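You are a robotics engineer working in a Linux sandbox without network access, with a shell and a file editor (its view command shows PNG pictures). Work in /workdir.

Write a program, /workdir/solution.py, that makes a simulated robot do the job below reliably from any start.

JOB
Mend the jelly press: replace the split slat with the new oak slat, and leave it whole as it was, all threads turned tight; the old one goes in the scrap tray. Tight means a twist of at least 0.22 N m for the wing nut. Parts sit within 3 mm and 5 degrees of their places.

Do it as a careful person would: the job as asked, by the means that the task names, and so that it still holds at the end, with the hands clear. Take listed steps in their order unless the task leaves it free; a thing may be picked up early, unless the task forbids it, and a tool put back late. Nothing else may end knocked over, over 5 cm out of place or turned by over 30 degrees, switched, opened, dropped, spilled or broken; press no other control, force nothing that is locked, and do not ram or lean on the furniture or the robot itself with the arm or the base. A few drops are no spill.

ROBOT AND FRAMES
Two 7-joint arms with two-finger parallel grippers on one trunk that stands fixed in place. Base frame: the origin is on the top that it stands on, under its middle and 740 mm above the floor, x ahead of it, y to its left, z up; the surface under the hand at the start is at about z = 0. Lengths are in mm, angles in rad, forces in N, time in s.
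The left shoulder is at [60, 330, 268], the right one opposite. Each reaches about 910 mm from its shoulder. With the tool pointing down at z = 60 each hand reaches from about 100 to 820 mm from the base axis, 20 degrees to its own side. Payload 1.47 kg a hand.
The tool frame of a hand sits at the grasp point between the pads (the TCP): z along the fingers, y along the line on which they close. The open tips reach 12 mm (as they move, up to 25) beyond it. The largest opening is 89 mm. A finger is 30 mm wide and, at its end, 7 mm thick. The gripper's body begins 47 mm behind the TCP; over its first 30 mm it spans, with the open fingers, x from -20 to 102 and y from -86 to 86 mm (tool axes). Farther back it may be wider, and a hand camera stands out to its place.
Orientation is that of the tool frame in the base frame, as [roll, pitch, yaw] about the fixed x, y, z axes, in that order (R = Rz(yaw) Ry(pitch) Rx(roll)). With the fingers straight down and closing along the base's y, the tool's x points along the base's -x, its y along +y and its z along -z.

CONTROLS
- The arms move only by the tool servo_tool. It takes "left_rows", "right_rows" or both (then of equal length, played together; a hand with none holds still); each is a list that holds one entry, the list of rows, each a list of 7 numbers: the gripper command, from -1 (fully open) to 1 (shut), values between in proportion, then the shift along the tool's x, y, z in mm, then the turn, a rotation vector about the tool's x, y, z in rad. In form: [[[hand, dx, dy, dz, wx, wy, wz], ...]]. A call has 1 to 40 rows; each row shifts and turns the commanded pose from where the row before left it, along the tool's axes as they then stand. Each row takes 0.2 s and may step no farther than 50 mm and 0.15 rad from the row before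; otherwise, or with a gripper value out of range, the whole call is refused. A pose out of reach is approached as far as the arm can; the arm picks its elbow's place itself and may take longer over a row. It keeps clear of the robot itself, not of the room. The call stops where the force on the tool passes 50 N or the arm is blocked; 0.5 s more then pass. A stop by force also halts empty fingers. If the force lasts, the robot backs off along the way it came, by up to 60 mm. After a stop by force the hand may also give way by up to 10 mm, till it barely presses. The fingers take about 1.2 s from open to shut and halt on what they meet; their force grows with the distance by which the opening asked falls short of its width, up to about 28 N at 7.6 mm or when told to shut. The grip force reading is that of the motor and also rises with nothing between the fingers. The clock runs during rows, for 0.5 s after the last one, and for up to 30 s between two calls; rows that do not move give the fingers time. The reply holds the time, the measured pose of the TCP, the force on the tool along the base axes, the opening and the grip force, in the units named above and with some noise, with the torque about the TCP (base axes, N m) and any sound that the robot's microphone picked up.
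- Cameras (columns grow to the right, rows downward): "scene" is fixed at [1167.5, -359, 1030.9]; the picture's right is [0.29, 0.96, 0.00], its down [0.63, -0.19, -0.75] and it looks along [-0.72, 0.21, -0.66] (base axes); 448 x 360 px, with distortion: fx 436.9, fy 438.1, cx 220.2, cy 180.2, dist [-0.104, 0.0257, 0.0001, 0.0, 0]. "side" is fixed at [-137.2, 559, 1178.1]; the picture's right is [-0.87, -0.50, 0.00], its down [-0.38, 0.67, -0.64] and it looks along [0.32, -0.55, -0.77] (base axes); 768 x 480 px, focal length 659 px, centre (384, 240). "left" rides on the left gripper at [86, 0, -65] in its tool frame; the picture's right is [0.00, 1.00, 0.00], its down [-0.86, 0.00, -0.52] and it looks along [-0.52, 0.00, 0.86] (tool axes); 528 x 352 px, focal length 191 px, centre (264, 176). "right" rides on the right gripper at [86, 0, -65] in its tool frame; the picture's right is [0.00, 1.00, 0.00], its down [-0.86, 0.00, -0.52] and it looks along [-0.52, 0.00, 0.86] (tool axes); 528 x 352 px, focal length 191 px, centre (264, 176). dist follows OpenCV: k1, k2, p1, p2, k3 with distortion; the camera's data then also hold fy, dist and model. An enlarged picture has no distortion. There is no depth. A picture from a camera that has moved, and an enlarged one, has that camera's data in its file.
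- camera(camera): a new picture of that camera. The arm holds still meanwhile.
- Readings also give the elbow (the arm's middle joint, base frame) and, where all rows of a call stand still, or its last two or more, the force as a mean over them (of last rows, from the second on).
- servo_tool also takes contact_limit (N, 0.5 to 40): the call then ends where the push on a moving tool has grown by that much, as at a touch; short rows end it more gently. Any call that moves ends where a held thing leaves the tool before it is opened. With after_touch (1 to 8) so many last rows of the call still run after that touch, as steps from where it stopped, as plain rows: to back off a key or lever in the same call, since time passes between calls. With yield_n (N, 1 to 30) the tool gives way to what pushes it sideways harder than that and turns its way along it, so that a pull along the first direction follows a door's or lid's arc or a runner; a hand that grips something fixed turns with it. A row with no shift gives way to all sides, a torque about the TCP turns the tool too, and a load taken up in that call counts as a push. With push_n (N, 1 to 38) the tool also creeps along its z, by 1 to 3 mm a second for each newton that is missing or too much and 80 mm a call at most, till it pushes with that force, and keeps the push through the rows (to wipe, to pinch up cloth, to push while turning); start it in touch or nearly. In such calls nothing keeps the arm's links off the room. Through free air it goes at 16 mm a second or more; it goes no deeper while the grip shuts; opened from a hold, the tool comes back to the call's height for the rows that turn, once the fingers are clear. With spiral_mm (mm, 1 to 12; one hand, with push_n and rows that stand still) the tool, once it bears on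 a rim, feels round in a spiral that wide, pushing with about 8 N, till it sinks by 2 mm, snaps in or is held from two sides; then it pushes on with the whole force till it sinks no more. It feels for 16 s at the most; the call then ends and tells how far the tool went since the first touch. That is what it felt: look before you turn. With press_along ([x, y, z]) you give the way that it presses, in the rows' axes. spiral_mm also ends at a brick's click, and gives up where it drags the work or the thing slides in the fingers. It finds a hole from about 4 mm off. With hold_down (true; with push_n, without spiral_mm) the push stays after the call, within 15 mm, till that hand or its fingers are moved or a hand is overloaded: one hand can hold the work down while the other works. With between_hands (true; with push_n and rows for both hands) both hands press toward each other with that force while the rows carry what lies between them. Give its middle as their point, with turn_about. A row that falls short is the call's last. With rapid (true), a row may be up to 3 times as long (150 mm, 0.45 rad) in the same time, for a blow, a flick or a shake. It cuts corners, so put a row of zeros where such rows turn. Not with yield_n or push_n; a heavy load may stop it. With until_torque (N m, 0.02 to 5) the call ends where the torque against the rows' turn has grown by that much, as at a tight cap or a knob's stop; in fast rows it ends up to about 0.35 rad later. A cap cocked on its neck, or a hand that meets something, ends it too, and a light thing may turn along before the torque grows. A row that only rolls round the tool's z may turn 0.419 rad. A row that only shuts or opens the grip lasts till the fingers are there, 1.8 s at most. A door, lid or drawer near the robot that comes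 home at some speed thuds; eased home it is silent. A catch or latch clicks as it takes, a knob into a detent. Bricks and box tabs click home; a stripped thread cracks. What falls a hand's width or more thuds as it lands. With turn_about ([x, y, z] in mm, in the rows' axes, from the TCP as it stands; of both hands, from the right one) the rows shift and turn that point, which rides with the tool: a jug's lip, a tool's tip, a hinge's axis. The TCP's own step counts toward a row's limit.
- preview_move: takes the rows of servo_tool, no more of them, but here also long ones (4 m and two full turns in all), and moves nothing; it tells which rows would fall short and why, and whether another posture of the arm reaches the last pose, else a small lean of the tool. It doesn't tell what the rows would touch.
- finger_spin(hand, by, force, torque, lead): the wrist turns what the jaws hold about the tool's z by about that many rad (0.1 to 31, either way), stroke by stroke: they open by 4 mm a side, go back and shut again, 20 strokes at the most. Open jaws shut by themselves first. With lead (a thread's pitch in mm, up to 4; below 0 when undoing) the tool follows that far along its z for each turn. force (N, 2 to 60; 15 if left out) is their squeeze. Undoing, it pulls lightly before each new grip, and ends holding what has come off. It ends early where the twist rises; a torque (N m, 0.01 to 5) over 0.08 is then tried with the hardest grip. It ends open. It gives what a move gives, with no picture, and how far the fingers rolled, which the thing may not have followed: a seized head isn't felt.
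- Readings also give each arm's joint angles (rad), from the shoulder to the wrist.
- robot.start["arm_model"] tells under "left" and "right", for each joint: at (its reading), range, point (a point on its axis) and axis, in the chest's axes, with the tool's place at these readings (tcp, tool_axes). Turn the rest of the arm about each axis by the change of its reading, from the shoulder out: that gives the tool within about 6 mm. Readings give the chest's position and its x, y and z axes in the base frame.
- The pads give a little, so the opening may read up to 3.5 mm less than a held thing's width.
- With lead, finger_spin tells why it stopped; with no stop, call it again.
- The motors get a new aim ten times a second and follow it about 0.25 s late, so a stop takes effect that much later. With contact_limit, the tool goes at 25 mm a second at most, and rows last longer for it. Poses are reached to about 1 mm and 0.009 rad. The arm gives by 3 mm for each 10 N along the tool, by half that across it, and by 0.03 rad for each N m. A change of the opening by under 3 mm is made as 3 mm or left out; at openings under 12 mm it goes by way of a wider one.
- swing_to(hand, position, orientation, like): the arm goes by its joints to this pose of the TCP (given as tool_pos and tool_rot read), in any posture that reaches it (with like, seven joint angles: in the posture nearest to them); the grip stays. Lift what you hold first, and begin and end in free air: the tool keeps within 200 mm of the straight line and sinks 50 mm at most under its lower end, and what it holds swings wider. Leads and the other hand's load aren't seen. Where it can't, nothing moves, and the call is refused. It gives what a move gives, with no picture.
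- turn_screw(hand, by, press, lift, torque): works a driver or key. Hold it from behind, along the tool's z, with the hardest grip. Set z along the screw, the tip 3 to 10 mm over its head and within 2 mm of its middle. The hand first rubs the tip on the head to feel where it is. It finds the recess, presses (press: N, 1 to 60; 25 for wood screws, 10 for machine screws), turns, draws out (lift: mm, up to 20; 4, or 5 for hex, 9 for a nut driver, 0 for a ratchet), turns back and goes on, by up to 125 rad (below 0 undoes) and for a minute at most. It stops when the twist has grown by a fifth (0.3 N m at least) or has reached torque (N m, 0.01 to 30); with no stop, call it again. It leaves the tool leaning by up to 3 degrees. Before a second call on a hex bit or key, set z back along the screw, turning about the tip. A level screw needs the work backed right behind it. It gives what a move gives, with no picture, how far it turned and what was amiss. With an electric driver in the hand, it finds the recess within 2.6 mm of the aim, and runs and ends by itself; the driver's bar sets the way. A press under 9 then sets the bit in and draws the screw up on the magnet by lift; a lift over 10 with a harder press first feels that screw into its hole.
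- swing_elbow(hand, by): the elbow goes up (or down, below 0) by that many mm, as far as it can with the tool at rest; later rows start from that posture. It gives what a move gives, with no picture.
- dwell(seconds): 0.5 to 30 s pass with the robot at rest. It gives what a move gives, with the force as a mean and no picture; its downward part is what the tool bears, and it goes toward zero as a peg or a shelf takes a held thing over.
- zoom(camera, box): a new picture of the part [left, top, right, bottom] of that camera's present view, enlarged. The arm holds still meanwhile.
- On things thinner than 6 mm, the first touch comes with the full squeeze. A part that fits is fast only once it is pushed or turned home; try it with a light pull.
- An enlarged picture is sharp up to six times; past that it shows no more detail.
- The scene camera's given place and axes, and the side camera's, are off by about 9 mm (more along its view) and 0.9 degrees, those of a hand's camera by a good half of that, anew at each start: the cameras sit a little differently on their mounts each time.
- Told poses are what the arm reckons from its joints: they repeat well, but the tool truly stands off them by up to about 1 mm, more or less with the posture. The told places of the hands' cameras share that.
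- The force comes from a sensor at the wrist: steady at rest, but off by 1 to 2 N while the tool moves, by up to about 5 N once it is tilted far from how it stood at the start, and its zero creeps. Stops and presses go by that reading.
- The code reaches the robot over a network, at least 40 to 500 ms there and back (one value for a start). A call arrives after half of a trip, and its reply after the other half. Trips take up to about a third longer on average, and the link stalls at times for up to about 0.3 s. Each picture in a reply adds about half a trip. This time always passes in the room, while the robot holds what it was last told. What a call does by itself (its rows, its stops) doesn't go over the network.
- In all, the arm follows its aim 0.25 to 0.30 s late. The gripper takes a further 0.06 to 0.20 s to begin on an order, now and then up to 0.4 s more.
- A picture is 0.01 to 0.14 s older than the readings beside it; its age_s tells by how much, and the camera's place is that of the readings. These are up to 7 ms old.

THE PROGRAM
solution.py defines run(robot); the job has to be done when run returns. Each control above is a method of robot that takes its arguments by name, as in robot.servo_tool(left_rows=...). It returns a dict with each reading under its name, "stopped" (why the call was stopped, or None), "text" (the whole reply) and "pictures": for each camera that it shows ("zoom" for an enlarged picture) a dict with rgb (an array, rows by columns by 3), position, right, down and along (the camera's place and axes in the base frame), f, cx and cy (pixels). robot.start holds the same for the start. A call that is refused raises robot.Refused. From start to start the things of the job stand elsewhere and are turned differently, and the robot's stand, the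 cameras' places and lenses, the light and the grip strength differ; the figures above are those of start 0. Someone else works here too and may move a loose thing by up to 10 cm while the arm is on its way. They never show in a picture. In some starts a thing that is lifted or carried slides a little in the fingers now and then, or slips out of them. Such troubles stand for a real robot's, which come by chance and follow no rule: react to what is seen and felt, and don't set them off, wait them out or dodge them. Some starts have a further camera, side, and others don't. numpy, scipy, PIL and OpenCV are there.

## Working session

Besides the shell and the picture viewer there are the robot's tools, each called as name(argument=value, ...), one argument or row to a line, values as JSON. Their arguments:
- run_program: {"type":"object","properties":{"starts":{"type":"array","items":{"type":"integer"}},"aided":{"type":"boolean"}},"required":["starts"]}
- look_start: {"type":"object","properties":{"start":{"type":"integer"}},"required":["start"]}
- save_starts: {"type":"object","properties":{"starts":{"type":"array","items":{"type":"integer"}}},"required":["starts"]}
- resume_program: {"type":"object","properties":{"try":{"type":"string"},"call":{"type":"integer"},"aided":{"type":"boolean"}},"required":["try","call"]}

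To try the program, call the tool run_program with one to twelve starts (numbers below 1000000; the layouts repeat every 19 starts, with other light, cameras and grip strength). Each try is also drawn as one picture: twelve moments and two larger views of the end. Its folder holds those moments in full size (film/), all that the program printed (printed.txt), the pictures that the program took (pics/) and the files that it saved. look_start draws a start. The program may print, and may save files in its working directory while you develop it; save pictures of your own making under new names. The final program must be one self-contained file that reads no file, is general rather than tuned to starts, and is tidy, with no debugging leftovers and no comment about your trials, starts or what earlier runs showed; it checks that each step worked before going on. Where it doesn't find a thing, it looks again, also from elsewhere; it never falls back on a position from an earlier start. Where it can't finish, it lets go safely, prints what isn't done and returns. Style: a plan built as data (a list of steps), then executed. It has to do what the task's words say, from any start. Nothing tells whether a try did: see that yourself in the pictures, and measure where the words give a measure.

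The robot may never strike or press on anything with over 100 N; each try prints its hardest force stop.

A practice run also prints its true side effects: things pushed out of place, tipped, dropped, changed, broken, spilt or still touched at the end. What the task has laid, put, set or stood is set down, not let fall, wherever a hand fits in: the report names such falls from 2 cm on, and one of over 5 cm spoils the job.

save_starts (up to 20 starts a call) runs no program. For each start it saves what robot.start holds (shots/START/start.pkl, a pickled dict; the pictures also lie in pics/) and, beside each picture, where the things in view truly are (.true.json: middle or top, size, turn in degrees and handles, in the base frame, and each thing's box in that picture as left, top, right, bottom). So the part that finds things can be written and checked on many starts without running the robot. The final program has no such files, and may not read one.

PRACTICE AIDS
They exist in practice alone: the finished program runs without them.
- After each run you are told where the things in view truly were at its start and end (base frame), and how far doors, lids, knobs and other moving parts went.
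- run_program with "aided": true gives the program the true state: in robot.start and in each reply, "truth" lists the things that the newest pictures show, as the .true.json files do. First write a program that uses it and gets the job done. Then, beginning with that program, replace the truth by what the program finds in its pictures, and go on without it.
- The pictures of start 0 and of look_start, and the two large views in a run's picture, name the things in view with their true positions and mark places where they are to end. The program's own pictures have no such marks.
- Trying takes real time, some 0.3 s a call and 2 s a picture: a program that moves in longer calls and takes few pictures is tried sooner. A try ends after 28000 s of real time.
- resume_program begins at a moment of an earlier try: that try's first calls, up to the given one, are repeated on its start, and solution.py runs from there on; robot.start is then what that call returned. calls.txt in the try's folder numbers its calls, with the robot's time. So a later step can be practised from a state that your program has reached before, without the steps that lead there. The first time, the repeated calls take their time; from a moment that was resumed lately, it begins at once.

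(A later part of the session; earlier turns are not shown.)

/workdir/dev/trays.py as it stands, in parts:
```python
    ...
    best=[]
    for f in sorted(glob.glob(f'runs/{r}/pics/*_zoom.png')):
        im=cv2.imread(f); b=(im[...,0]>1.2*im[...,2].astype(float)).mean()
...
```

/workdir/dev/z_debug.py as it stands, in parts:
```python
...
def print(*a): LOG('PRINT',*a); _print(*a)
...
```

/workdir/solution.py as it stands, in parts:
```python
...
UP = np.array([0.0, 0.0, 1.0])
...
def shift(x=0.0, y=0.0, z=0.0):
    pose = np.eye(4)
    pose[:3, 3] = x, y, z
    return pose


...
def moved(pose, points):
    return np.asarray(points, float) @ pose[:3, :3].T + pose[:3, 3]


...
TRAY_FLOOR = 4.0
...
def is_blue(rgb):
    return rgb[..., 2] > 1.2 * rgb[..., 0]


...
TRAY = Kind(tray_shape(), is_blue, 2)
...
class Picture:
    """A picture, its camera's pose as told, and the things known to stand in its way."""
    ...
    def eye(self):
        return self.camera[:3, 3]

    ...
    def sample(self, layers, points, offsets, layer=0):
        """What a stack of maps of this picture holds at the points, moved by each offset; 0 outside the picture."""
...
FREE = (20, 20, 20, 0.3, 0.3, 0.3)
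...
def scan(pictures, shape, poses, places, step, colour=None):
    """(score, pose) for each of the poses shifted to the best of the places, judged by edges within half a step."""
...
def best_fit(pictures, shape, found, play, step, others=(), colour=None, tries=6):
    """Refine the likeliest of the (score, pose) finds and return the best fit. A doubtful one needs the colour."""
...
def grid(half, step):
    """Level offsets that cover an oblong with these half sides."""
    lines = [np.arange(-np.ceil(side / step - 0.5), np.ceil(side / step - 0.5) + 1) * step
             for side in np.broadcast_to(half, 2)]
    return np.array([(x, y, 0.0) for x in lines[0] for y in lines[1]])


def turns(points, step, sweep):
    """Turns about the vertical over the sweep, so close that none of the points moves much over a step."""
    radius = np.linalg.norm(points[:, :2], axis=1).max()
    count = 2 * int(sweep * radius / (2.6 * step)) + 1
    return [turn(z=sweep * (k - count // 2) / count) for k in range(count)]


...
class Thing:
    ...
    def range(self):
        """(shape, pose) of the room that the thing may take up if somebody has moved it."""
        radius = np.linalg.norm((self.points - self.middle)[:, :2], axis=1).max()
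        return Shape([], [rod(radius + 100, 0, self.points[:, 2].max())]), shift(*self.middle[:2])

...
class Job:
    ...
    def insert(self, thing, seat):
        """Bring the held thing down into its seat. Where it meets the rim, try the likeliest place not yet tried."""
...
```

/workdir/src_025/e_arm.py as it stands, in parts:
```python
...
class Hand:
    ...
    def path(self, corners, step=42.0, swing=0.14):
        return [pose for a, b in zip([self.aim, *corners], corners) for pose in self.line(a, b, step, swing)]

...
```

View /tmp/sheet_238.png

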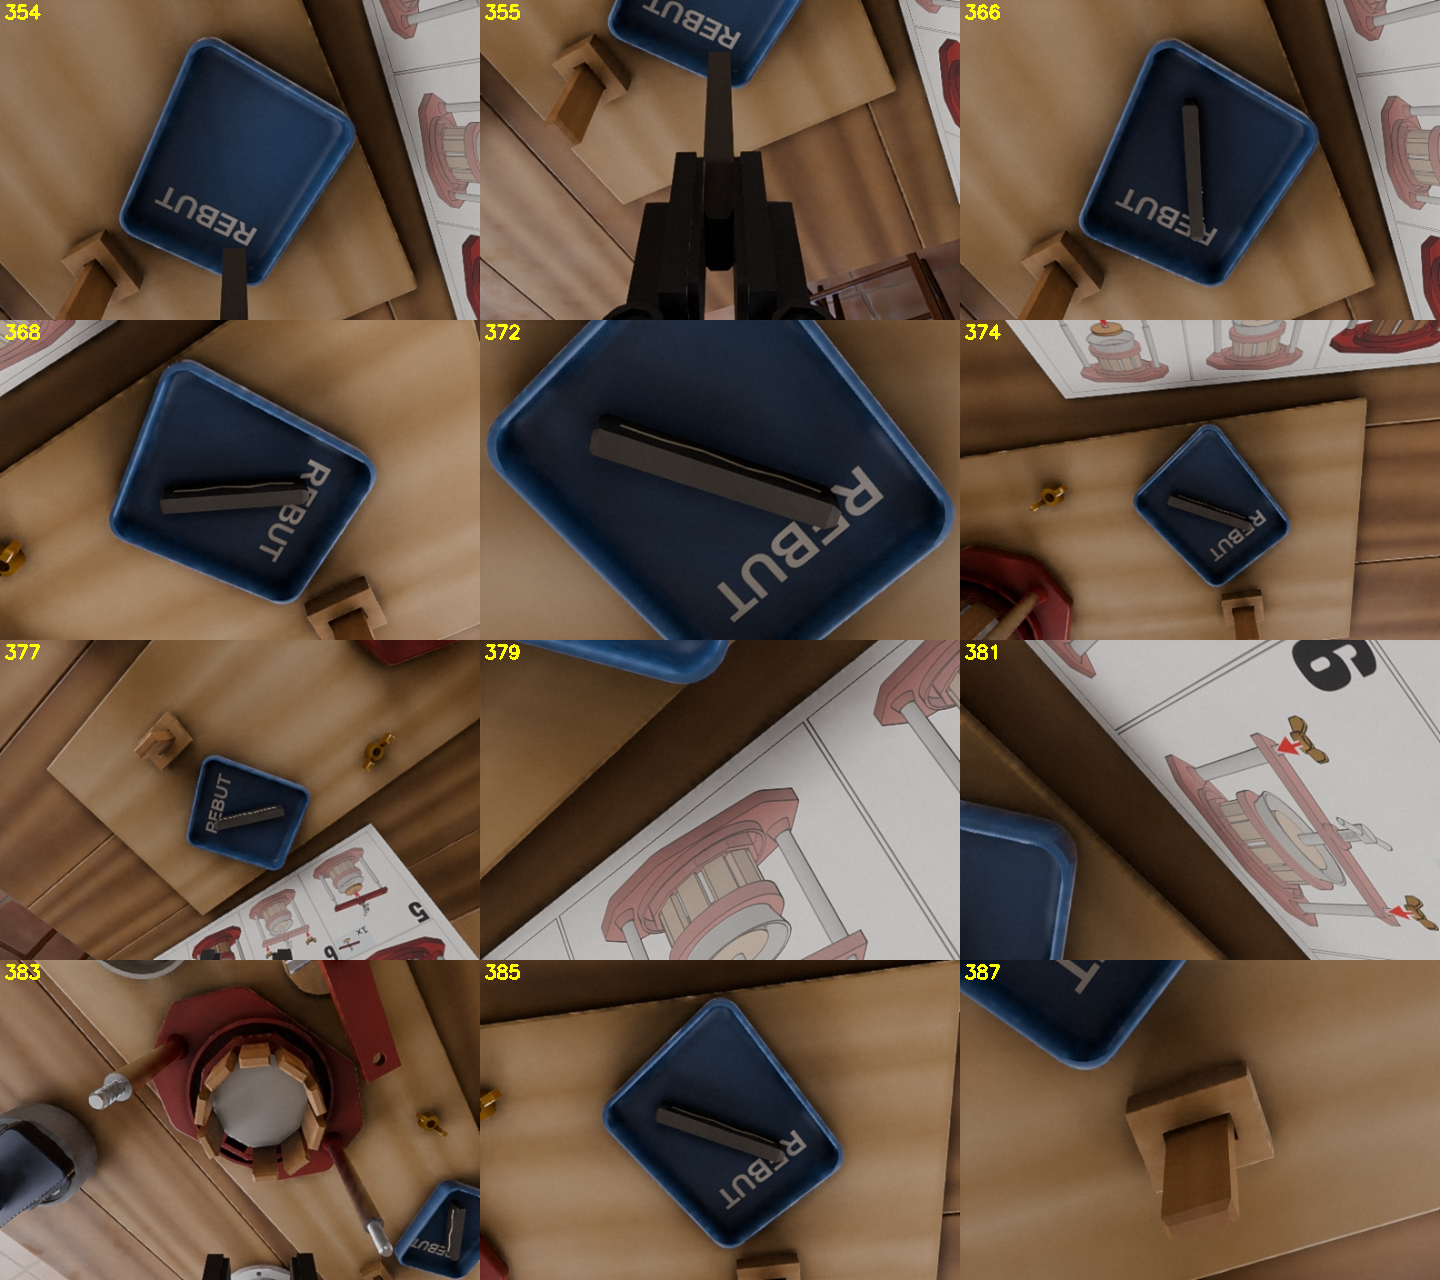

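View /tmp/sheet_244.png

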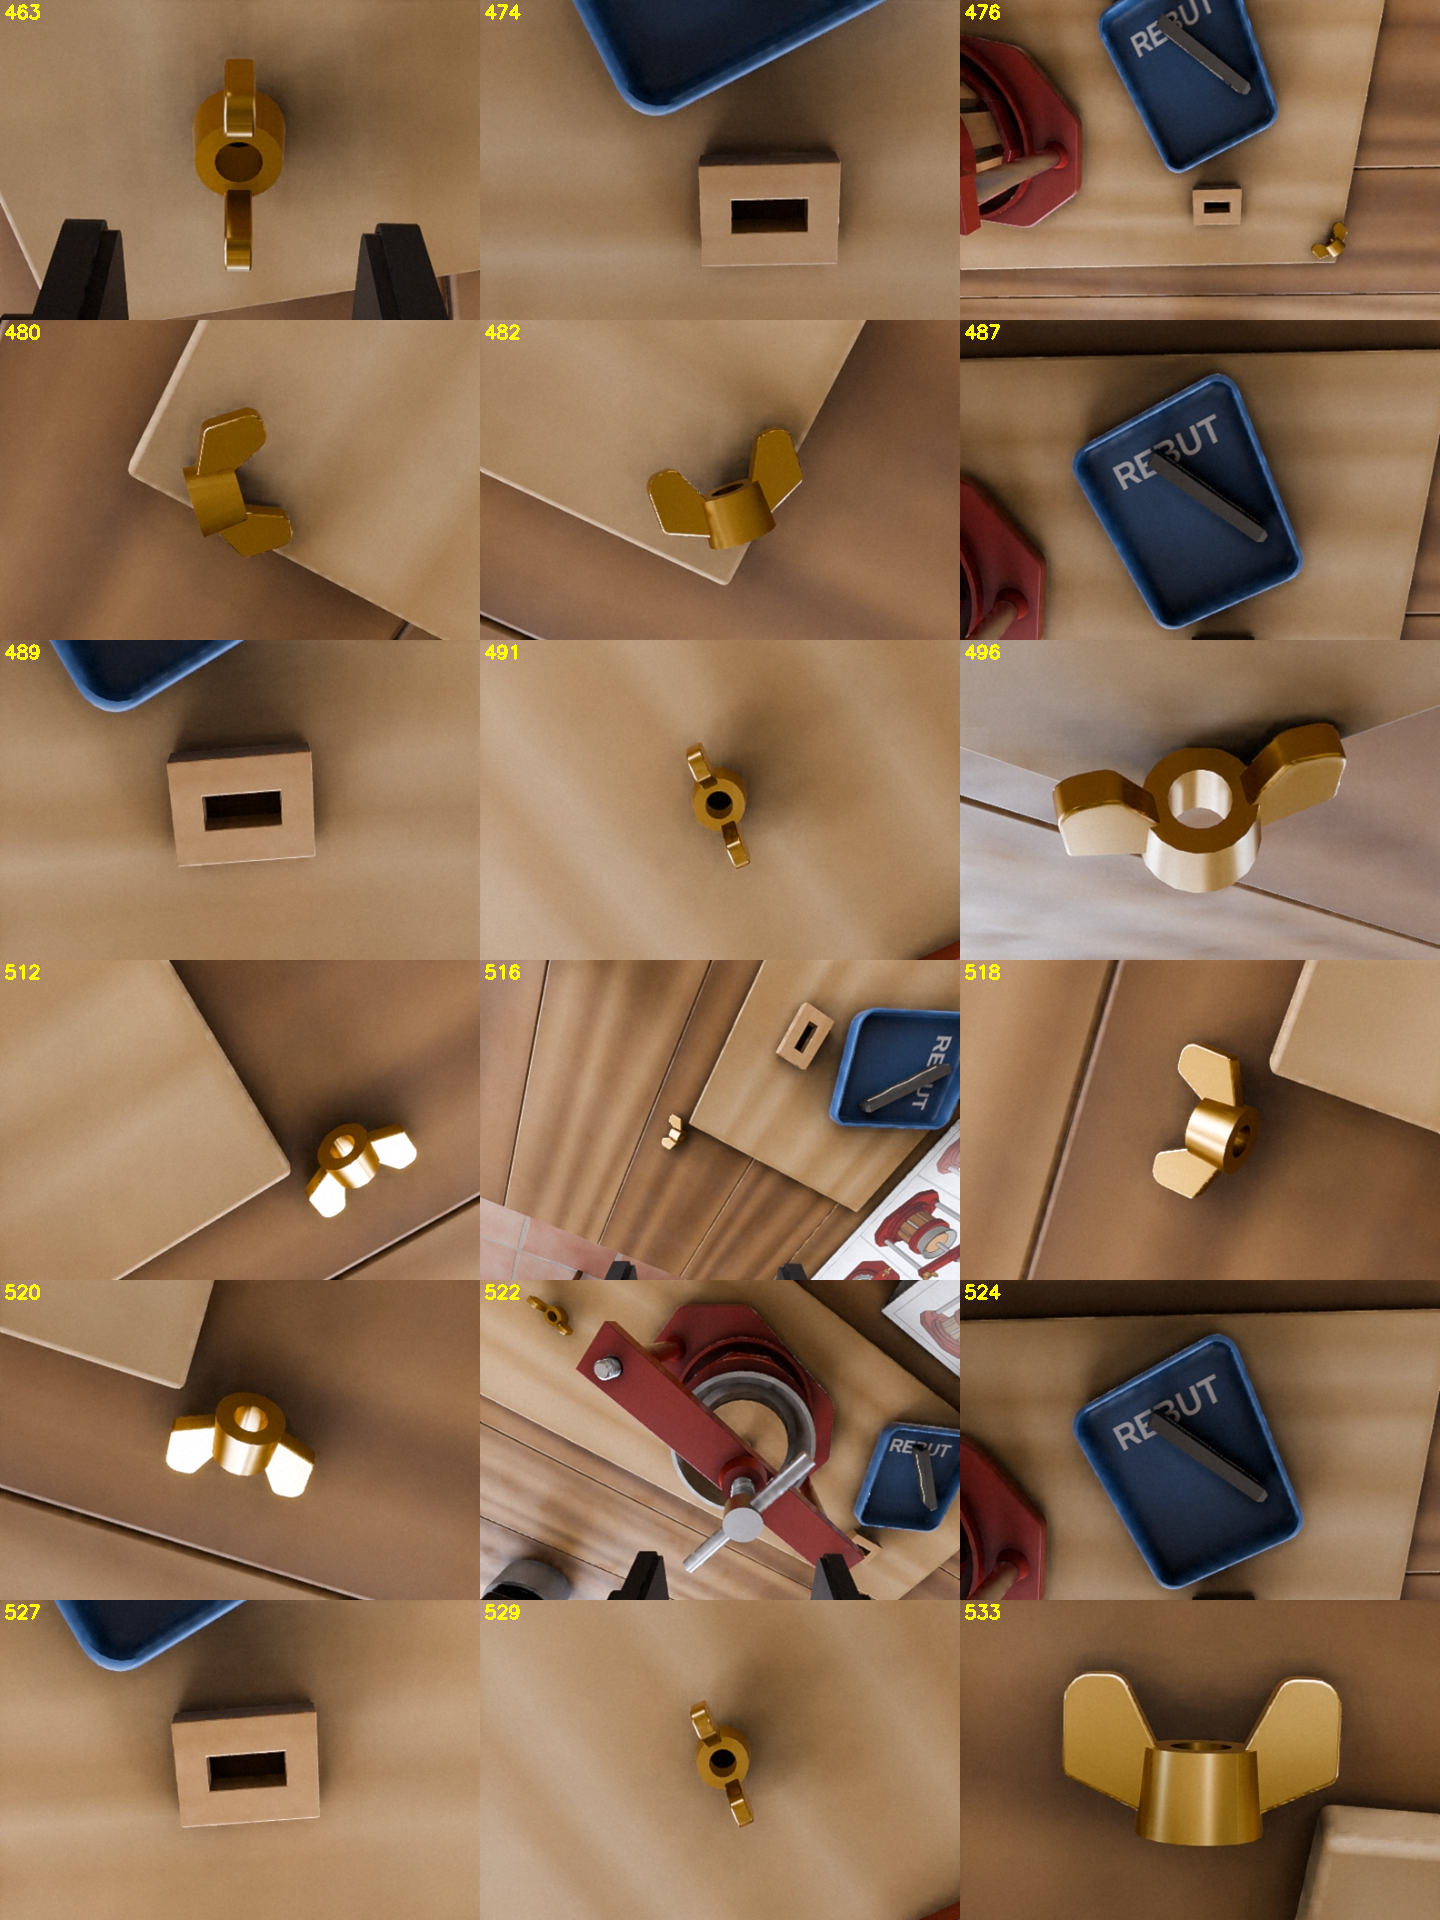

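```bash
cd /workdir && cat src/c_parts.py; cat src/d_vision.py
```

```text
# ---------------------------------------------------------------- the parts
# Each part's origin is the middle of its underside; its x runs along its length.

BOARD_HALF = np.array([325.0, 125.0])
BOARD_TOP = 12.0
TRAY_FLOOR = 4.0
POST_X = 87.0
THREAD_PITCH = 1.25
THREAD_LENGTH = 8.0
PAD = 16.0
DOWN = np.diag([-1.0, 1.0, -1.0, 1.0])


def decagon(*profile):
    """Like lathe, with ten flat sides at the profile's radii."""
    corners = [(radius / np.cos(np.pi / 10), z) for radius, z in profile]
    return moved(turn(z=np.pi / 10), lathe(*corners, sides=10))


def base_shape():
    half = np.array([[105, -28.5], [105, 28.5], [58.5, 72], [-58.5, 72]])
    plate = np.vstack([half, -half])
    solids = [loft((plate, 0), (plate, 16)),
              lathe((66, 16), (69, 16), (69, 28), (66, 28)),
              decagon((50.5, 16), (55.4, 16), (55.4, 36), (50.5, 36)),
              decagon((0, 16), (41.6, 16), (41.6, 36), (0, 36))]
    for x in (-POST_X, POST_X):
        solids += [rod(6.9, 16, 167, 16, x), lathe((0, 167), (4, 167), (4, 192), (3.1, 193), (0, 193), x=x)]
    return Shape(solids, [rod(11, 16, 28, 8, x) for x in (-POST_X, POST_X)])


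def yoke_shape():
    handle = moved(shift(z=109) @ turn(x=np.pi / 2), rod(3.9, -40, 40, 16))
    boss = lathe((0, 66), (14, 66), (12, 77), (0, 77), sides=24)
    holes = [rod(4.6, 65.9, 66.05, 16, x) for x in (-POST_X, POST_X)]
    bar, knob, plunger, spindle = block(100, 14, 54, 66), rod(9, 100, 116), rod(33, 0, 10, 32), rod(6, 10, 100, 8)
    return Shape([bar, boss, knob, handle, plunger, *holes], [spindle])


def nut_shape():
    outline = np.array([[6.4, 2.5], [18.8, 8.6], [18.8, 19.5], [17.2, 22], [10.9, 22], [6, 11.4]])
    wing = moved(turn(x=np.pi / 2), loft((outline, -2.4), (outline, 2.4)))
    hub = lathe((4.3, 0), (9, 0), (8.05, 12.2), (4.3, 12.2), sides=24)
    return Shape([hub, wing, moved(turn(z=np.pi), wing)], spacing=1.5)


def tray_shape():
    rim = [(59.2, 49.2, 12.6, 24.85), (61.1, 51.1, 14.5, 24.85), (61.1, 51.1, 14.5, 25), (59.2, 49.2, 12.6, 25)]
    pan = [(0.2, 0.2, 0.1, 0), (57.6, 47.6, 12.5, 0), (59.7, 49.7, 12.5, 24.85), rim[0],
           (56.1, 46.1, 11.5, TRAY_FLOOR), (0.2, 0.2, 0.1, TRAY_FLOOR)]
    return Shape(*([np.array([rounded(*ring) for ring in rings])] for rings in (rim, pan)), spacing=4)


def hand_shape(opening):
    """The gripper with its camera and wrist, in the tool's frame."""
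    tip, pad = np.sqrt(55 ** 2 - (opening / 2 - 9) ** 2) - 30, opening / 2
    solids = [block(29, 56, -120, -45, x=8), block(18, 30, -117, -76, x=-35), rod(52, -260, -115, 12),
              block(14, 14, -92, -69, x=92)]
    for side in (-1, 1):
        solids += [block(15.5, 4, tip - 48, tip + 0.5, y=side * (pad + 3.6)),
                   block(9, 8, tip - 56, tip - 9, y=side * (pad + 8)),
                   loft((oblong(15, 26, y=side * 36), -46), (oblong(15, 12, y=side * (pad + 16)), tip - 33))]
    return Shape([], solids)


@functools.lru_cache
def hand_points(opening, leaning=False):
    """The gripper's corners and points all over it; where it leans, the joints behind it come low as well."""
    shape, joints = hand_shape(opening), Shape([], [rod(120, -290, -205, 12)])
    corners = np.unique(shape.triangles.reshape(-1, 3), axis=0)
    return np.vstack([corners, shape.skin(1200), joints.skin(500 if leaning else 0)])


def is_red(rgb):
    red, green, blue = np.moveaxis(rgb, -1, 0)
    return (red > 1.5 * green) & (red - green > 3 * (green - blue))


def is_blue(rgb):
    return rgb[..., 2] > 1.2 * rgb[..., 0]


def is_brass(rgb):
    red, green, blue = np.moveaxis(rgb, -1, 0)
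    return (blue < 0.5 * green) & (red < 2.2 * green)


def is_oak(rgb):
    red, green, blue = np.moveaxis(rgb, -1, 0)
    return (red > 1.3 * blue) & (green > 1.08 * blue) & (red < 2.2 * green)


def is_grey(rgb):
    red, _, blue = np.moveaxis(rgb, -1, 0)
    return (red < 1.6 * blue + 10) & (blue < 1.35 * red + 5)


# looks: in how many turns about its z it looks the same (0 for all).
# rests: the ways it may come to lie, as tilts about its x after a turn about its z, in degrees.
# grips: the usual one comes first.
Kind = namedtuple("Kind", "shape colour looks rests grips fitting", defaults=[[(0, 0)], (), None])
# pose: the tool's, in the part's frame. opening: to come in with. width: to expect between the pads.
# leans: the degrees by which the tool may lean about its closing line.
# rest, then: a makeshift grip only serves to put the part down in the pose rest, to be taken with the grip then.
Grip = namedtuple("Grip", "pose opening width leans rest then", defaults=[(0,), np.eye(4), None])
# How far it may be off in the fingers; the height over its seat to aim from; the depth and slack of the seat.
Fitting = namedtuple("Fitting", "play hover depth slack")


def from_above(height, yaw=0.0):
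    return standing(0, 0, height, deg(yaw)) @ DOWN


def leaned(grip, lean):
    """The grip with the tool leaning by so many degrees about the line between the pads."""
    return grip._replace(pose=grip.pose @ shift(z=PAD) @ turn(y=deg(lean)) @ shift(z=-PAD))


SLAT_SHAPE = Shape([loft((oblong(11, 4), 0), (oblong(11, 4), 76), (oblong(9.2, 2.2), 80))], spacing=2)
END_FOR_END = shift(z=80) @ turn(y=np.pi)
HOOP_SHAPE = Shape([lathe((54, 0), (57, 0), (57, 17), (40, 17), (40, 12), (51, 12))], spacing=4)
COLLAR_SHAPE = Shape([lathe((36, 0), (39, 0), (39, 7), (45, 7), (45, 10), (52, 35), (49, 35), (42, 10), (36, 10))],
                     spacing=4)
RING_RESTS = [(0, 0), (12, 0), (25, 0), (40, 0)]
ALL_LEANS = (0, 20, 40, 55, 70, 90, 112, 135)

BOARD = Kind(Shape([block(*BOARD_HALF, 0, BOARD_TOP)], spacing=8), is_oak, 2)
BASE = Kind(base_shape(), is_red, 2)
TRAY = Kind(tray_shape(), is_blue, 2)
HOLDER = Kind(Shape([block(22, 15.8, 0, 16)], spacing=2), is_oak, 2)
SLAT = Kind(SLAT_SHAPE, is_oak, 2, [(0, 0), (90, 0), (90, 90), (72, 0), (108, 0)],
            [Grip(from_above(87), 20, 8, ALL_LEANS), Grip(from_above(80, 90), 33, 22, ALL_LEANS)],
            Fitting((0.5, 0.5, 5, 0.003, 0.003, 0.01), 90, 20, 0.45))
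SPLIT_SLAT = SLAT._replace(colour=is_grey)
NUT = Kind(nut_shape(), is_brass, 2, [(0, 0), (55, 0), (95, 14), (95, -14), (118, 0), (150, 0), (180, 0)],
           [Grip(from_above(28), 32, 16.7, (0, 10, 20)), Grip(from_above(24, 90), 50, 37.3, (55,)),
            Grip(from_above(27.5, 90), 50, 37.3, (0, 20, 40, 94, 115, 135))],
           Fitting((0.05, 0.05, 5, 0.01, 0.01, 0.3), 30, 6, 1.0))
YOKE = Kind(yoke_shape(), is_red, 2, [(0, 0), (20, 90), (39, 90), (86, 0)],
            [Grip(from_above(126, 90), 46, 18, (0, 20, 45))],
            Fitting((3, 3, 5, 0.03, 0.03, 0.3), 42, 26, 1.2))
HOOP = Kind(HOOP_SHAPE, is_red, 0, RING_RESTS,
            [Grip(shift(y=-47.2) @ from_above(30), 38, 19)],
            Fitting((3, 3, 5, 0.05, 0.05, 1e-6), 32, 12, 1.5))
COLLAR = Kind(COLLAR_SHAPE, is_grey, 0, RING_RESTS,
              [Grip(shift(0, -48.5, 38.5) @ turn(x=deg(11)) @ DOWN, 26, 5.3)],
              Fitting((3, 3, 5, 0.05, 0.05, 1e-6), 28, 7, 1.2))

# Where the parts sit, in the base's frame.
SLAT_SEATS = [turn(z=k * np.pi / 5) @ shift(0, -46, 16) for k in range(10)]
HOOP_SEAT, COLLAR_SEAT, YOKE_SEAT = shift(z=84), shift(z=94), shift(z=113)
NUT_SEATS = [shift(x, 0, 179) for x in (-POST_X, POST_X)]


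# ---------------------------------------------------------------- vision

class Picture:
    """A picture, its camera's pose as told, and the things known to stand in its way."""

    def __init__(self, data, mount, blockers=()):
        self.rgb = np.asarray(data["rgb"], np.float32)
        self.told = shift(*data["position"])
        self.told[:3, :3] = Rotation.from_matrix(np.c_[data["right"], data["down"], data["along"]]).as_matrix()
        self.camera = self.told @ mount
        self.focal, self.centre = data["f"], np.array([data["cx"], data["cy"]]) - 0.5
        self.size = np.array(self.rgb.shape[1::-1])
        self.blockers = list(blockers)
        smooth = cv2.GaussianBlur(self.rgb, (0, 0), 0.8)
        self.slopes = [cv2.Sobel(smooth, -1, 1 - axis, axis, scale=1 / 8) for axis in (0, 1)]
        self.faint = max(1.2, 2.0 * float(np.median(np.linalg.norm(self.slopes[0], axis=2))))
        self.edge_map, self.mask = functools.cache(self._edge_map), functools.cache(self._mask)

    @property
    def eye(self):
        return self.camera[:3, 3]

    def project(self, points):
        local = (points - self.eye) @ self.camera[:3, :3]
        return self.centre + self.focal * local[..., :2] / np.maximum(local[..., 2:], 1.0)

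    def shows(self, pixels):
        return ((pixels >= 3) & (pixels <= self.size - 4)).all(-1)

    def scale_at(self, point):
        """Pixels for each mm across the line of sight."""
        return self.focal / max((point - self.eye) @ self.camera[:3, 2], 20.0)

    @staticmethod
    def read(image, pixels):
        return cv2.remap(image, pixels.astype(np.float32), None, cv2.INTER_LINEAR, borderMode=cv2.BORDER_REPLICATE)

    def sample(self, layers, points, offsets, layer=0):
        """What a stack of maps of this picture holds at the points, moved by each offset; 0 outside the picture."""
        if not len(points):
            return np.zeros((len(offsets), 0))
        axes, (width, height) = self.camera[:3, :3], self.size
        x, y, z = np.float32((points - self.eye) @ axes).T[:, None] + np.float32(offsets @ axes).T[..., None]
        scale = np.float32(self.focal) / np.maximum(z, 1)
        columns, rows = x * scale + np.float32(self.centre[0]), y * scale + np.float32(self.centre[1])
        columns[(rows < 0) | (rows > height - 1)] = -2
        return cv2.remap(layers.reshape(-1, width), columns, rows + np.float32(layer * height), cv2.INTER_NEAREST)

    def outline(self, shape, pose, others=(), most=2000):
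        """Indices of the shape's edge points that this picture should show, thinned out to most."""
        points = moved(pose, shape.points)
        index = np.flatnonzero(shape.facing(moved(inverse(pose), self.eye)) & self.shows(self.project(points)))
        index = index[np.linspace(0, len(index) - 1, min(len(index), most)).astype(int)]
        return index[in_sight(points[index], self.eye, [*self.blockers, *others, (shape, pose)])]

    def surface(self, shape, pose, others=(), count=300):
        """Points on the shape's surface that this picture should show."""
        points = moved(pose, shape.skin(count))
        points = points[self.shows(self.project(points))]
        return points[in_sight(points, self.eye, [*self.blockers, *others, (shape, pose)])]

    def colours(self, points):
        columns, rows = np.round(self.project(points)).astype(int).T
        return self.rgb[rows, columns]

    def _mask(self, colour):
        return np.float32(colour(self.rgb))

    def trace(self, shape, pose, index):
        """Those edge points in space and in the picture, and the edges' normals in the picture."""
        points = moved(pose, shape.points[index])
        pixels = self.project(points)
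        along = unit(self.project(moved(pose, shape.points[index] + 0.1 * shape.along[index])) - pixels)
        return points, pixels, along[:, ::-1] * [-1, 1]

    def edges_near(self, pixels, normals, reach):
        """Offset along each normal to the likeliest edge within reach, and its weight (0 for none)."""
        steps = np.arange(-np.ceil(reach) - 1, np.ceil(reach) + 1.1, 0.5)
        places = pixels[:, None] + normals[:, None] * steps[:, None]
        dx, dy = (self.read(slope, places) for slope in self.slopes)
        nx, ny = normals[:, 0, None, None], normals[:, 1, None, None]
        across = np.linalg.norm(dx * nx + dy * ny, axis=2)
        lengthwise = np.linalg.norm(dy * nx - dx * ny, axis=2)
        before, here, after = across[:, :-2], across[:, 1:-1], across[:, 2:]
        peak = (here >= before) & (here > after) & (here > self.faint) & (here > 2 * lengthwise[:, 1:-1])
        offset = steps[1:-1] + 0.25 * (after - before) / np.maximum(2 * here - before - after, 1e-6)
        weight = np.where(peak & (np.abs(offset) <= reach), here / (here + 3 * self.faint), 0)
        best = np.argmax(weight * np.exp(-2 * (np.clip(offset / reach, -1, 1)) ** 2), 1)
        rows = np.arange(len(pixels))
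        return np.where(weight[rows, best] > 0, offset[rows, best], 0), weight[rows, best]

    def _edge_map(self, slack):
        """For eight directions, how much more edge runs that way within slack pixels than other ways."""
        dx, dy = self.slopes
        xx, yy, xy = (np.sum(a * b, 2) for a, b in ((dx, dx), (dy, dy), (dx, dy)))
        power, direction = xx + yy, np.arctan2(2 * xy, xx - yy)
        strength = power / (power + (2.5 * self.faint) ** 2)
        disc = cv2.getStructuringElement(cv2.MORPH_ELLIPSE, (2 * slack + 1,) * 2)
        maps = [cv2.dilate(strength * np.maximum(np.cos(direction - k * np.pi / 4), 0) ** 2, disc) for k in range(8)]
        maps = np.float32([cv2.GaussianBlur(layer, (0, 0), 0.4 + 0.4 * slack) for layer in maps])
        return maps - 0.8 * maps.mean(0)


# Of count edge points that should show, share were seen; of those that run the worst-seen way, weakest were.
Fit = namedtuple("Fit", "pose share weakest count")
# A play tells how far a thing may be off: along x, y, z and about them.
ON_LEVEL = (20, 20, 1e-3, 1e-5, 1e-5, 0.3)
NEARLY_LEVEL = (20, 20, 0.7, 0.003, 0.003, 0.3)
LYING = (20, 20, 2, 0.05, 0.05, 0.3)
IN_SEAT = (1, 1, 1, 0.02, 0.02, 0.3)
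FREE = (20, 20, 20, 0.3, 0.3, 0.3)
MOUNT_PLAY = (5, 5, 5, 0.01, 0.01, 0.01)


def edge_equations(picture, shape, pose, index, reach):
    """Edge offsets in mm, their weights, and their slopes by the thing's pose and by the camera's."""
    points, pixels, normals = picture.trace(shape, pose, index)
    scale = picture.scale_at(points.mean(0))
    reach = max(reach * scale, 1.5)
    offset, weight = picture.edges_near(pixels, normals, reach)
    local = moved(inverse(picture.camera), points)
    slope = np.c_[normals, -np.sum(normals * local[:, :2], 1) / local[:, 2]] * picture.focal / local[:, 2:] / scale
    in_space = slope @ picture.camera[:3, :3].T
    by_pose = np.c_[in_space, np.cross(points - pose[:3, 3], in_space)]
    by_camera = -np.c_[slope, np.cross(local, slope)]
    noise = max(0.2, 0.5 / scale) * np.sqrt(max(1, len(index) / 100))
    return offset / scale, weight / (1 + (3 * offset / reach) ** 2) / noise ** 2, by_pose, by_camera


def adjust(pictures, things, plays, reaches, others=(), calibrate=False):
    """Move the (shape, pose) things, each within its play, till their edges lie on the pictures' edges.

    With calibrate the camera's mount is adjusted as well. Returns the poses and the mount.
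    """
    poses = [pose for _, pose in things]
    mount = inverse(pictures[0].told) @ pictures[0].camera
    stiffness = 1 / np.concatenate([*plays, MOUNT_PLAY if calibrate else [1e-9] * 6]) ** 2
    total = np.zeros(len(stiffness))
    for stage, reach in enumerate(reaches):
        if stage % 2 == 0:
            placed = [(shape, pose) for (shape, _), pose in zip(things, poses)]
            seen = [(picture, k, picture.outline(*placed[k], [*placed[:k], *placed[k + 1:], *others]))
                    for picture in pictures for k in range(len(things))]
        for _ in range(3):
            normal, gradient = np.diag(stiffness), -stiffness * total
            for picture, k, index in seen:
                if len(index):
                    offset, weight, *slopes = edge_equations(picture, things[k][0], poses[k], index, reach)
                    slopes, columns = np.hstack(slopes), np.r_[6 * k:6 * k + 6, -6:0]
                    normal[np.ix_(columns, columns)] += (slopes.T * weight) @ slopes
                    gradient[columns] += slopes.T @ (weight * offset)
            step = np.linalg.solve(normal, gradient)
            total += step
            for k, change in enumerate(step[:-6].reshape(-1, 6)):
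                origin = poses[k][:3, 3]
                poses[k] = shift(*(origin + change[:3])) @ turn(*change[3:]) @ shift(*-origin) @ poses[k]
            if calibrate:
                mount = mount @ shift(*step[-6:-3]) @ turn(*step[-3:])
                for picture in pictures:
                    picture.camera = picture.told @ mount
    return poses, mount


def reconcile(pictures, fits, points, guess):
    """One upright pose near the guess, and the camera's mount, that explain the pose fitted to each picture."""
    def unpack(values):
        return guess @ standing(*values[:2], 0, values[2]), shift(*values[3:6]) @ turn(*values[6:])

    def misses(values):
        pose, mount = unpack(values)
        apart = [moved(inverse(picture.told @ mount) @ pose, points) - moved(inverse(picture.camera) @ fit, points)
                 for picture, fit in zip(pictures, fits)]
        return np.r_[np.ravel(apart), values[3:] / MOUNT_PLAY]

    return unpack(least_squares(misses, np.zeros(9), loss="soft_l1", x_scale="jac").x)


def rarity(normals):
    """A matrix that weighs edges by how few others run their way."""
    return np.linalg.inv(normals.T @ normals + np.eye(2))


def judge(pictures, shape, pose, others=()):
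    """How well the shape's visible edge points lie on edges in the pictures."""
    hits = weakest = count = 0
    for picture in pictures:
        index = picture.outline(shape, pose, others)
        if len(index):
            points, pixels, normals = picture.trace(shape, pose, index)
            reach = max(0.4 * picture.scale_at(points.mean(0)), 1.0)
            seen = normals[picture.edges_near(pixels, normals, reach)[1] > 0]
            hits += len(seen)
            weakest += len(index) * np.linalg.eigvals(rarity(normals) @ seen.T @ seen).real.min()
            count += len(index)
    return Fit(pose, hits / (count + 10), weakest / (count + 10), count)


def refine(pictures, shape, pose, play, others=(), reaches=(2.5, 1.5, 0.8, 0.5)):
    return judge(pictures, shape, adjust(pictures, [(shape, pose)], [play], reaches, others)[0][0], others)


def colour_share(pictures, shape, pose, colour, others=(), offsets=np.zeros((1, 3)), count=300):
    """For each of the offsets, the share of the shape's visible surface that would have that colour."""
    matches = np.hstack([picture.sample(picture.mask(colour), picture.surface(shape, pose, others, count), offsets)
                         for picture in pictures])
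    return matches.sum(1) / max(matches.shape[1], 1)


def scan(pictures, shape, poses, places, step, colour=None):
    """(score, pose) for each of the poses shifted to the best of the places, judged by edges within half a step."""
    found = []
    for pose in poses:
        offsets = places[colour_share(pictures, shape, pose, colour, (), places, 80) > 0.2] if colour else places
        if not len(offsets):
            continue
        score, count = np.zeros(len(offsets)), 0
        for picture in pictures:
            index = picture.outline(shape, pose, most=250)
            if len(index):
                points, _, normals = picture.trace(shape, pose, index)
                way = np.round(np.arctan2(normals[:, 1], normals[:, 0]) * 8 / np.pi).astype(int) % 8
                edges = picture.edge_map(round(0.4 * step * picture.scale_at(pose[:3, 3])))
                weights = np.sum(normals @ rarity(normals) * normals, 1) * len(index) / 2
                score += picture.sample(edges, points, offsets, way) @ weights
                count += len(index)
        found.append((score.max() / (count + 20), shift(*offsets[np.argmax(score)]) @ pose))
    return found


def distinct(found, shape, step, most):
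    """The best of the (score, pose) finds, without those that nearly repeat a better one."""
    kept, edges = [], cKDTree(shape.points)
    for score, pose in sorted(found, key=lambda find: -find[0]):
        if len(kept) < most and all(edges.query(moved(inverse(other) @ pose, shape.points[::5]))[0].mean() > 0.6 * step
                                    for _, other in kept):
            kept.append((score, pose))
    return kept


def best_fit(pictures, shape, found, play, step, others=(), colour=None, tries=6):
    """Refine the likeliest of the (score, pose) finds and return the best fit. A doubtful one needs the colour."""
    fits = [Fit(np.eye(4), 0.0, 0.0, 0)]
    for _, pose in distinct(found, shape, step, tries):
        fit = refine(pictures, shape, pose, play, others, (step, 0.6 * step, 1.5, 1.0, 0.6, 0.5))
        if colour is None or fit.weakest > 0.6 or colour_share(pictures, shape, fit.pose, colour, others)[0] > 0.3:
            fits.append(fit)
    return max(fits, key=lambda fit: fit.share + fit.weakest)


def grid(half, step):
    """Level offsets that cover an oblong with these half sides."""
    lines = [np.arange(-np.ceil(side / step - 0.5), np.ceil(side / step - 0.5) + 1) * step
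             for side in np.broadcast_to(half, 2)]
    return np.array([(x, y, 0.0) for x in lines[0] for y in lines[1]])


def turns(points, step, sweep):
    """Turns about the vertical over the sweep, so close that none of the points moves much over a step."""
    radius = np.linalg.norm(points[:, :2], axis=1).max()
    count = 2 * int(sweep * radius / (2.6 * step)) + 1
    return [turn(z=sweep * (k - count // 2) / count) for k in range(count)]
```

```bash
cd /workdir && ls dev; cat runs/059_start238/pics/366_zoom.json; echo; cat src/b_shape.py | sed -n 1,200p; grep -n zoom runs/059_start244/calls.txt | tail -72 | head -30; wc -l runs/059_start244/calls.txt
```

```text
D.json
base.py
cal0.npz
dims.py
ed.py
ex1.py
ex10.py
ex11.py
ex12.py
ex13.py
ex14.py
ex15.py
ex2.py
ex3.py
ex4.py
ex5.py
ex6.py
ex7.py
ex8.py
ex9.py
fitstat.py
fitstat2.py
h_drop.py
h_grip.py
kin.py
lay_0.pkl
lay_1.pkl
lay_10.pkl
lay_11.pkl
lay_12.pkl
lay_13.pkl
lay_14.pkl
lay_15.pkl
lay_16.pkl
lay_17.pkl
lay_18.pkl
lay_2.pkl
lay_3.pkl
lay_4.pkl
lay_5.pkl
lay_6.pkl
lay_7.pkl
lay_8.pkl
lay_9.pkl
lib.py
lint.py
mont.py
ortho.py
sheet.py
show.sh
steps.sh
t1.py
t10.py
t11.py
t12.py
t13.py
t2.py
t3.py
t4.py
t5.py
t6.py
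t7.py
t8.py
t9.py
trays.py
z_debug.py
{"position": [368.9, -273.9, 264.5], "right": [0.9006, -0.4346, 0.0084], "down": [-0.376, -0.7692, 0.5166], "along": [-0.218, -0.4684, -0.8561], "f": 461.3, "cx": 267.6, "cy": 282.1, "age_s": 0.037}
# ---------------------------------------------------------------- shapes
# A solid is a closed stack of rings of points, shaped (rings, points, 3).

def lathe(*profile, sides=36, x=0.0):
    """The solid swept by a closed (radius, height) profile about an upright axis."""
    angle = (np.arange(sides) + 0.5) * 2 * np.pi / sides
    return np.array([np.c_[x + r * np.cos(angle), r * np.sin(angle), np.full(sides, z)]
                     for r, z in profile])


def rod(radius, low, high, sides=24, x=0.0):
    return lathe((0, low), (radius, low), (radius, high), (0, high), sides=sides, x=x)


def loft(*layers):
    """The solid through (outline, height) layers, from the bottom up."""
    rings = [np.c_[outline, np.full(len(outline), z)] for outline, z in layers]
    caps = [np.tile(ring.mean(0), (len(ring), 1)) for ring in (rings[0], rings[-1])]
    return np.array([caps[0], *rings, caps[1]])


def oblong(half_x, half_y, x=0.0, y=0.0):
    return np.array([[1, -1], [1, 1], [-1, 1], [-1, -1]]) * [half_x, half_y] + [x, y]


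def block(half_x, half_y, low, high, x=0.0, y=0.0):
    outline = oblong(half_x, half_y, x, y)
    return loft((outline, low), (outline, high))


def rounded(half_x, half_y, radius, z):
    """One ring: an oblong with round corners."""
    ring = [[cx + radius * np.cos(a), cy + radius * np.sin(a), z]
            for k, (cx, cy) in enumerate(oblong(half_x - radius, half_y - radius))
            for a in (k - 1 + np.linspace(0, 1, 5)) * np.pi / 2]
    return np.array(ring)


class Shape:
    """A thing's triangles, and points along those of its edges that can show in a picture.

    The plain solids hide what lies behind them, but their own edges are not looked for.
    """

    def __init__(self, solids, plain=(), spacing=3.0):
        triangles, edges = [], [np.empty((0, 12))]
        for index, rings in enumerate([*solids, *plain]):
            beside, above = np.roll(rings, -1, 1), np.roll(rings, -1, 0)
            across = np.roll(beside, -1, 0)
            normal = unit(np.cross(across - rings, above - beside))
            triangles += [np.stack(corners, 2).reshape(-1, 3, 3)
                          for corners in ((rings, beside, across), (rings, across, above))]
            if index < len(solids):
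                edges += [np.concatenate([rings, end, normal, np.roll(normal, 1, axis)], 2).reshape(-1, 12)
                          for end, axis in ((beside, 0), (above, 1))]
        triangles = np.concatenate(triangles)
        area = np.cross(triangles[:, 1] - triangles[:, 0], triangles[:, 2] - triangles[:, 0])
        self.triangles = triangles[np.linalg.norm(area, axis=1) > 1e-6]
        start, end, left, right = np.split(np.concatenate(edges), 4, axis=1)
        length = np.linalg.norm(end - start, axis=1)
        bend = np.sum(left * right, 1)
        real = (length > 0.3) & (bend < 0.9995) & (np.linalg.norm(left, axis=1) * np.linalg.norm(right, axis=1) > 0.5)
        count = np.where(real, np.maximum(1, np.round(length / spacing)), 0).astype(int)
        edge = np.repeat(np.arange(len(count)), count)
        share = (np.arange(len(edge)) - (np.cumsum(count) - count)[edge] + 0.5) / count[edge]
        self.points = start[edge] + (end - start)[edge] * share[:, None]
        self.along = unit(end - start)[edge]
        self.left, self.right, self.sharp = left[edge], right[edge], bend[edge] < 0.87

    @classmethod
    def joined(cls, carrier, riders):
        """One rigid shape made of a carrier and its (shape, pose) riders. The skin is that of the carrier alone."""
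        whole, members = cls.__new__(cls), [(carrier, np.eye(4)), *riders]
        whole.skin = carrier.skin
        for name in ("triangles", "points"):
            setattr(whole, name, np.concatenate([moved(pose, getattr(s, name)) for s, pose in members]))
        for name in ("along", "left", "right"):
            setattr(whole, name, np.concatenate([getattr(s, name) @ pose[:3, :3].T for s, pose in members]))
        whole.sharp = np.concatenate([shape.sharp for shape, _ in members])
        return whole

    @property
    def middle(self):
        return (self.points.min(0) + self.points.max(0)) / 2

    def resting(self, attitude):
        """The pose in which it lies on the ground over the origin, turned like attitude."""
        pose = turn(*rotvec(attitude)) @ shift(*-self.middle)
        return raised(pose, -moved(pose, self.triangles)[..., 2].min())

    def around(self, point, radius):
        """The same shape, with only those edge points that lie near the point."""
        part, near = copy.copy(self), np.linalg.norm(self.points - point, axis=1) < radius
        for name in ("points", "along", "left", "right", "sharp"):
            setattr(part, name, getattr(self, name)[near])
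        return part

    def facing(self, eye):
        """Which edge points lie on an outline or a crease, seen from eye (in the shape's frame)."""
        sight = unit(eye - self.points)
        left, right = np.sum(self.left * sight, 1), np.sum(self.right * sight, 1)
        end_on = np.abs(np.sum(self.along * sight, 1)) > 0.97
        return ((left * right < 0) | (self.sharp & (left > 0) & (right > 0))) & ~end_on

    @functools.lru_cache(64)
    def skin(self, count=300):
        """Points spread evenly over the surface."""
        a, b, c = self.triangles.transpose(1, 0, 2)
        area = np.cumsum(np.linalg.norm(np.cross(b - a, c - a), axis=1))
        pick = np.searchsorted(area, (np.arange(count) + 0.5) * area[-1] / count)
        weights = np.random.default_rng(0).dirichlet(np.ones(3), count)
        return np.einsum("nk,nki->ni", weights, self.triangles[pick])


def in_sight(points, eye, things):
    """Which of the points none of the (shape, pose) things hides from eye."""
    rays = points - eye
    rays = (rays * (1 - 0.8 / np.linalg.norm(rays, axis=1, keepdims=True))).T.astype(np.float32)
    clear = np.ones(len(points), bool)
    for shape, pose in things:
        corners = moved(pose, shape.triangles) - eye
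        corners = corners[np.linalg.det(corners) < -1.0]
        for first in range(0, len(corners), 200):
            weights = np.linalg.inv(corners[first:first + 200]).transpose(2, 0, 1).astype(np.float32) @ rays[:, clear]
            clear[clear] = ~((weights.min(0) > -1e-5) & (weights.sum(0) > 1)).any(0)
    return clear


309:309 536.5 s zoom
314:314 546.1 s zoom
323:323 559.8 s zoom
324:324 560.3 s zoom
334:334 580.0 s zoom
339:339 589.7 s zoom
350:350 604.5 s zoom
351:351 605.0 s zoom
361:361 620.4 s zoom
366:366 629.8 s zoom
374:374 642.8 s zoom
375:375 643.3 s zoom
385:385 657.7 s zoom
390:390 664.6 s zoom
398:398 676.4 s zoom
399:399 676.8 s zoom
409:409 694.4 s zoom
414:414 701.2 s zoom
424:424 717.5 s zoom
426:426 719.5 s zoom
428:428 725.0 s zoom
430:430 737.4 s zoom
432:432 741.4 s zoom
434:434 752.6 s zoom
436:436 755.9 s zoom
438:438 758.4 s zoom
440:440 762.8 s zoom
445:445 771.2 s zoom
460:460 792.4 s zoom
462:462 794.4 s zoom
590 runs/059_start244/calls.txt
```

```bash
cd /workdir && cat > dev/t_tray.py <<'EOF'
import sys,glob,json; sys.path.insert(0,'.')
from solution import *
from PIL import Image
def load(f):
    d=json.load(open(f[:-4]+'.json')); d['rgb']=np.array(Image.open(f).convert('RGB')); return Picture(d,np.eye(4))
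def tray_of(p):
    m=cv2.morphologyEx(is_blue(p.rgb).astype(np.uint8),cv2.MORPH_OPEN,np.ones((5,5)))
    n,lab,st,cen=cv2.connectedComponentsWithStats(m); k=1+np.argmax(st[1:,4]); x,y,w,h,_=st[k]
    if x<2 or y<2 or x+w>p.size[0]-2 or y+h>p.size[1]-2: return None
    ray=p.camera[:3,:3]@np.r_[(np.array([x+w/2,y+h/2])-p.centre)/p.focal,1]; c=p.eye+ray*(25-p.eye[2])/ray[2]
    poses=[shift(c[0],c[1],12)@t for t in turns(TRAY.shape.points,4,np.pi)]
    f=best_fit([p],TRAY.shape,scan([p],TRAY.shape,poses,grid(24,4),4),FREE,4)
    return f.pose if f.share>.45 else None
def covered(p,pose):
    floor=moved(pose,grid((54,44),1)+TRAY_FLOOR*UP)
    cov=1-p.sample(p.mask(is_blue),floor,np.zeros((1,3))).reshape(109,89)
    return cov,[cv2.erode(cov,np.ones((k,k)),borderValue=0).sum() for k in (4,5,6)]
tiles=[]
for r in sys.argv[1:]:
    out=[]
    for f in sorted(glob.glob(f'{r}/pics/*_zoom.png')):
        im=np.array(Image.open(f).convert('RGB')).astype(np.float32)
        if is_blue(im).mean()<0.09: continue
        p=load(f); pose=tray_of(p)
        if pose is None: continue
        cov,a=covered(p,pose); out.append((f[-12:-9],*map(int,a)))
        if len(out)<=4: tiles.append((r[-3:]+' '+f[-12:-9],cov))
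        if len(out)>=5: break
    print(r,out,flush=True)
ims=[]
for n,c in tiles:
    im=np.full((125,93),128,np.uint8); im[14:123,2:91]=c*255; cv2.putText(im,n,(2,11),0,.4,255,1); ims.append(im)
while len(ims)%16: ims.append(ims[0]*0)
cv2.imwrite('/tmp/cov.png',np.vstack([np.hstack(ims[i:i+16]) for i in range(0,len(ims),16)]))
EOF
time python dev/t_tray.py runs/059_start* runs/047_start* runs/044_start*
```

```text
runs/059_start236 [('315', 0, 0, 0), ('327', 722, 592, 469), ('329', 784, 659, 540)]
runs/059_start237 [('294', 1747, 1492, 1304), ('354', 106, 7, 0), ('366', 930, 702, 556), ('368', 1045, 798, 663)]
runs/059_start238 [('354', 83, 22, 10), ('366', 582, 414, 294), ('368', 1071, 915, 784), ('385', 865, 682, 559), ('411', 832, 661, 542)]
runs/059_start239 [('142', 3587, 3344, 3170), ('330', 68, 0, 0), ('342', 1053, 801, 658), ('344', 1034, 802, 675)]
runs/059_start240 [('341', 64, 40, 23), ('352', 660, 535, 424), ('354', 971, 829, 707), ('608', 773, 638, 533)]
runs/059_start241 [('325', 26, 0, 0), ('337', 621, 483, 394), ('339', 1184, 1012, 912)]
runs/059_start242 [('322', 12, 0, 0), ('334', 749, 631, 530), ('336', 892, 772, 663)]
runs/059_start243 [('315', 0, 0, 0), ('326', 600, 483, 369), ('329', 694, 543, 414)]
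runs/059_start244 [('339', 96, 67, 45), ('351', 686, 551, 427), ('353', 544, 410, 288), ('487', 552, 425, 310), ('524', 581, 453, 338)]
runs/059_start245 [('335', 0, 0, 0), ('354', 613, 507, 405), ('356', 494, 384, 279)]
runs/059_start246 [('028', 8, 0, 0), ('328', 0, 0, 0), ('340', 725, 600, 480), ('342', 680, 540, 415)]
runs/059_start247 [('347', 9, 0, 0), ('359', 602, 474, 376), ('361', 968, 838, 740)]
runs/047_start224 [('327', 0, 0, 0), ('339', 609, 490, 374), ('341', 655, 509, 384)]
runs/047_start225 [('340', 26, 12, 4), ('343', 9, 0, 0), ('359', 540, 384, 260), ('361', 702, 522, 391), ('494', 4184, 3968, 3783)]
runs/047_start226 [('342', 5, 0, 0), ('355', 630, 520, 431), ('357', 1016, 874, 775)]
runs/047_start227 [('256', 76, 0, 0), ('283', 57, 1, 0), ('407', 38, 0, 0), ('419', 885, 669, 550), ('421', 1085, 864, 739)]
runs/047_start228 [('339', 2, 0, 0), ('351', 577, 463, 366), ('353', 889, 765, 659), ('430', 652, 544, 442), ('513', 2711, 2390, 2080)]
runs/047_start229 [('323', 31, 17, 6), ('334', 583, 459, 340), ('337', 687, 534, 401), ('465', 579, 457, 343)]
runs/047_start230 [('334', 17, 0, 0), ('346', 874, 728, 615), ('348', 746, 613, 496)]
runs/047_start231 [('348', 16, 0, 0), ('360', 595, 491, 391), ('363', 1029, 901, 788)]
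runs/047_start232 [('330', 15, 0, 0), ('332', 12, 0, 0), ('335', 59, 0, 0), ('349', 702, 563, 445), ('351', 859, 721, 604)]
runs/047_start233 [('347', 5, 0, 0), ('359', 700, 575, 455), ('361', 512, 379, 261), ('444', 3364, 3117, 2867), ('485', 2573, 2345, 2130)]
runs/047_start234 [('344', 53, 0, 0), ('346', 51, 0, 0), ('348', 213, 68, 8), ('363', 729, 521, 404), ('365', 1117, 908, 778)]
runs/047_start235 [('327', 8, 0, 0), ('340', 753, 590, 474), ('342', 1054, 874, 744)]
runs/044_start212 [('031', 1320, 1209, 1108), ('337', 0, 0, 0), ('350', 614, 496, 397), ('352', 839, 716, 606)]
runs/044_start213 [('371', 1, 0, 0), ('373', 0, 0, 0), ('375', 10, 0, 0), ('389', 679, 553, 431), ('391', 742, 609, 486)]
runs/044_start214 [('274', 1642, 1452, 1333), ('335', 102, 8, 0), ('346', 922, 695, 552), ('349', 1180, 922, 776)]
runs/044_start215 [('353', 8, 0, 0), ('366', 674, 509, 394), ('368', 807, 634, 508)]
runs/044_start216 [('341', 0, 0, 0), ('354', 617, 497, 385), ('356', 925, 776, 650)]
runs/044_start217 [('318', 176, 24, 2), ('330', 1149, 854, 660), ('332', 1168, 891, 728)]
runs/044_start218 [('282', 2042, 1744, 1512), ('344', 147, 26, 0), ('356', 1035, 757, 591), ('358', 1142, 880, 723)]
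runs/044_start219 [('339', 249, 131, 102), ('351', 680, 454, 329), ('353', 1115, 917, 794)]
runs/044_start220 [('147', 3237, 3057, 2887), ('341', 1, 0, 0), ('353', 812, 673, 547), ('355', 850, 712, 592), ('465', 631, 487, 365)]
runs/044_start221 [('345', 168, 83, 60), ('357', 807, 614, 502), ('359', 993, 789, 652)]
runs/044_start222 [('336', 13, 0, 0), ('348', 624, 510, 424), ('350', 1129, 981, 885)]
runs/044_start223 [('331', 48, 0, 0), ('343', 766, 631, 532), ('345', 1061, 870, 759)]
real	1m8.203s
user	1m6.558s
sys	0m0.885s
```

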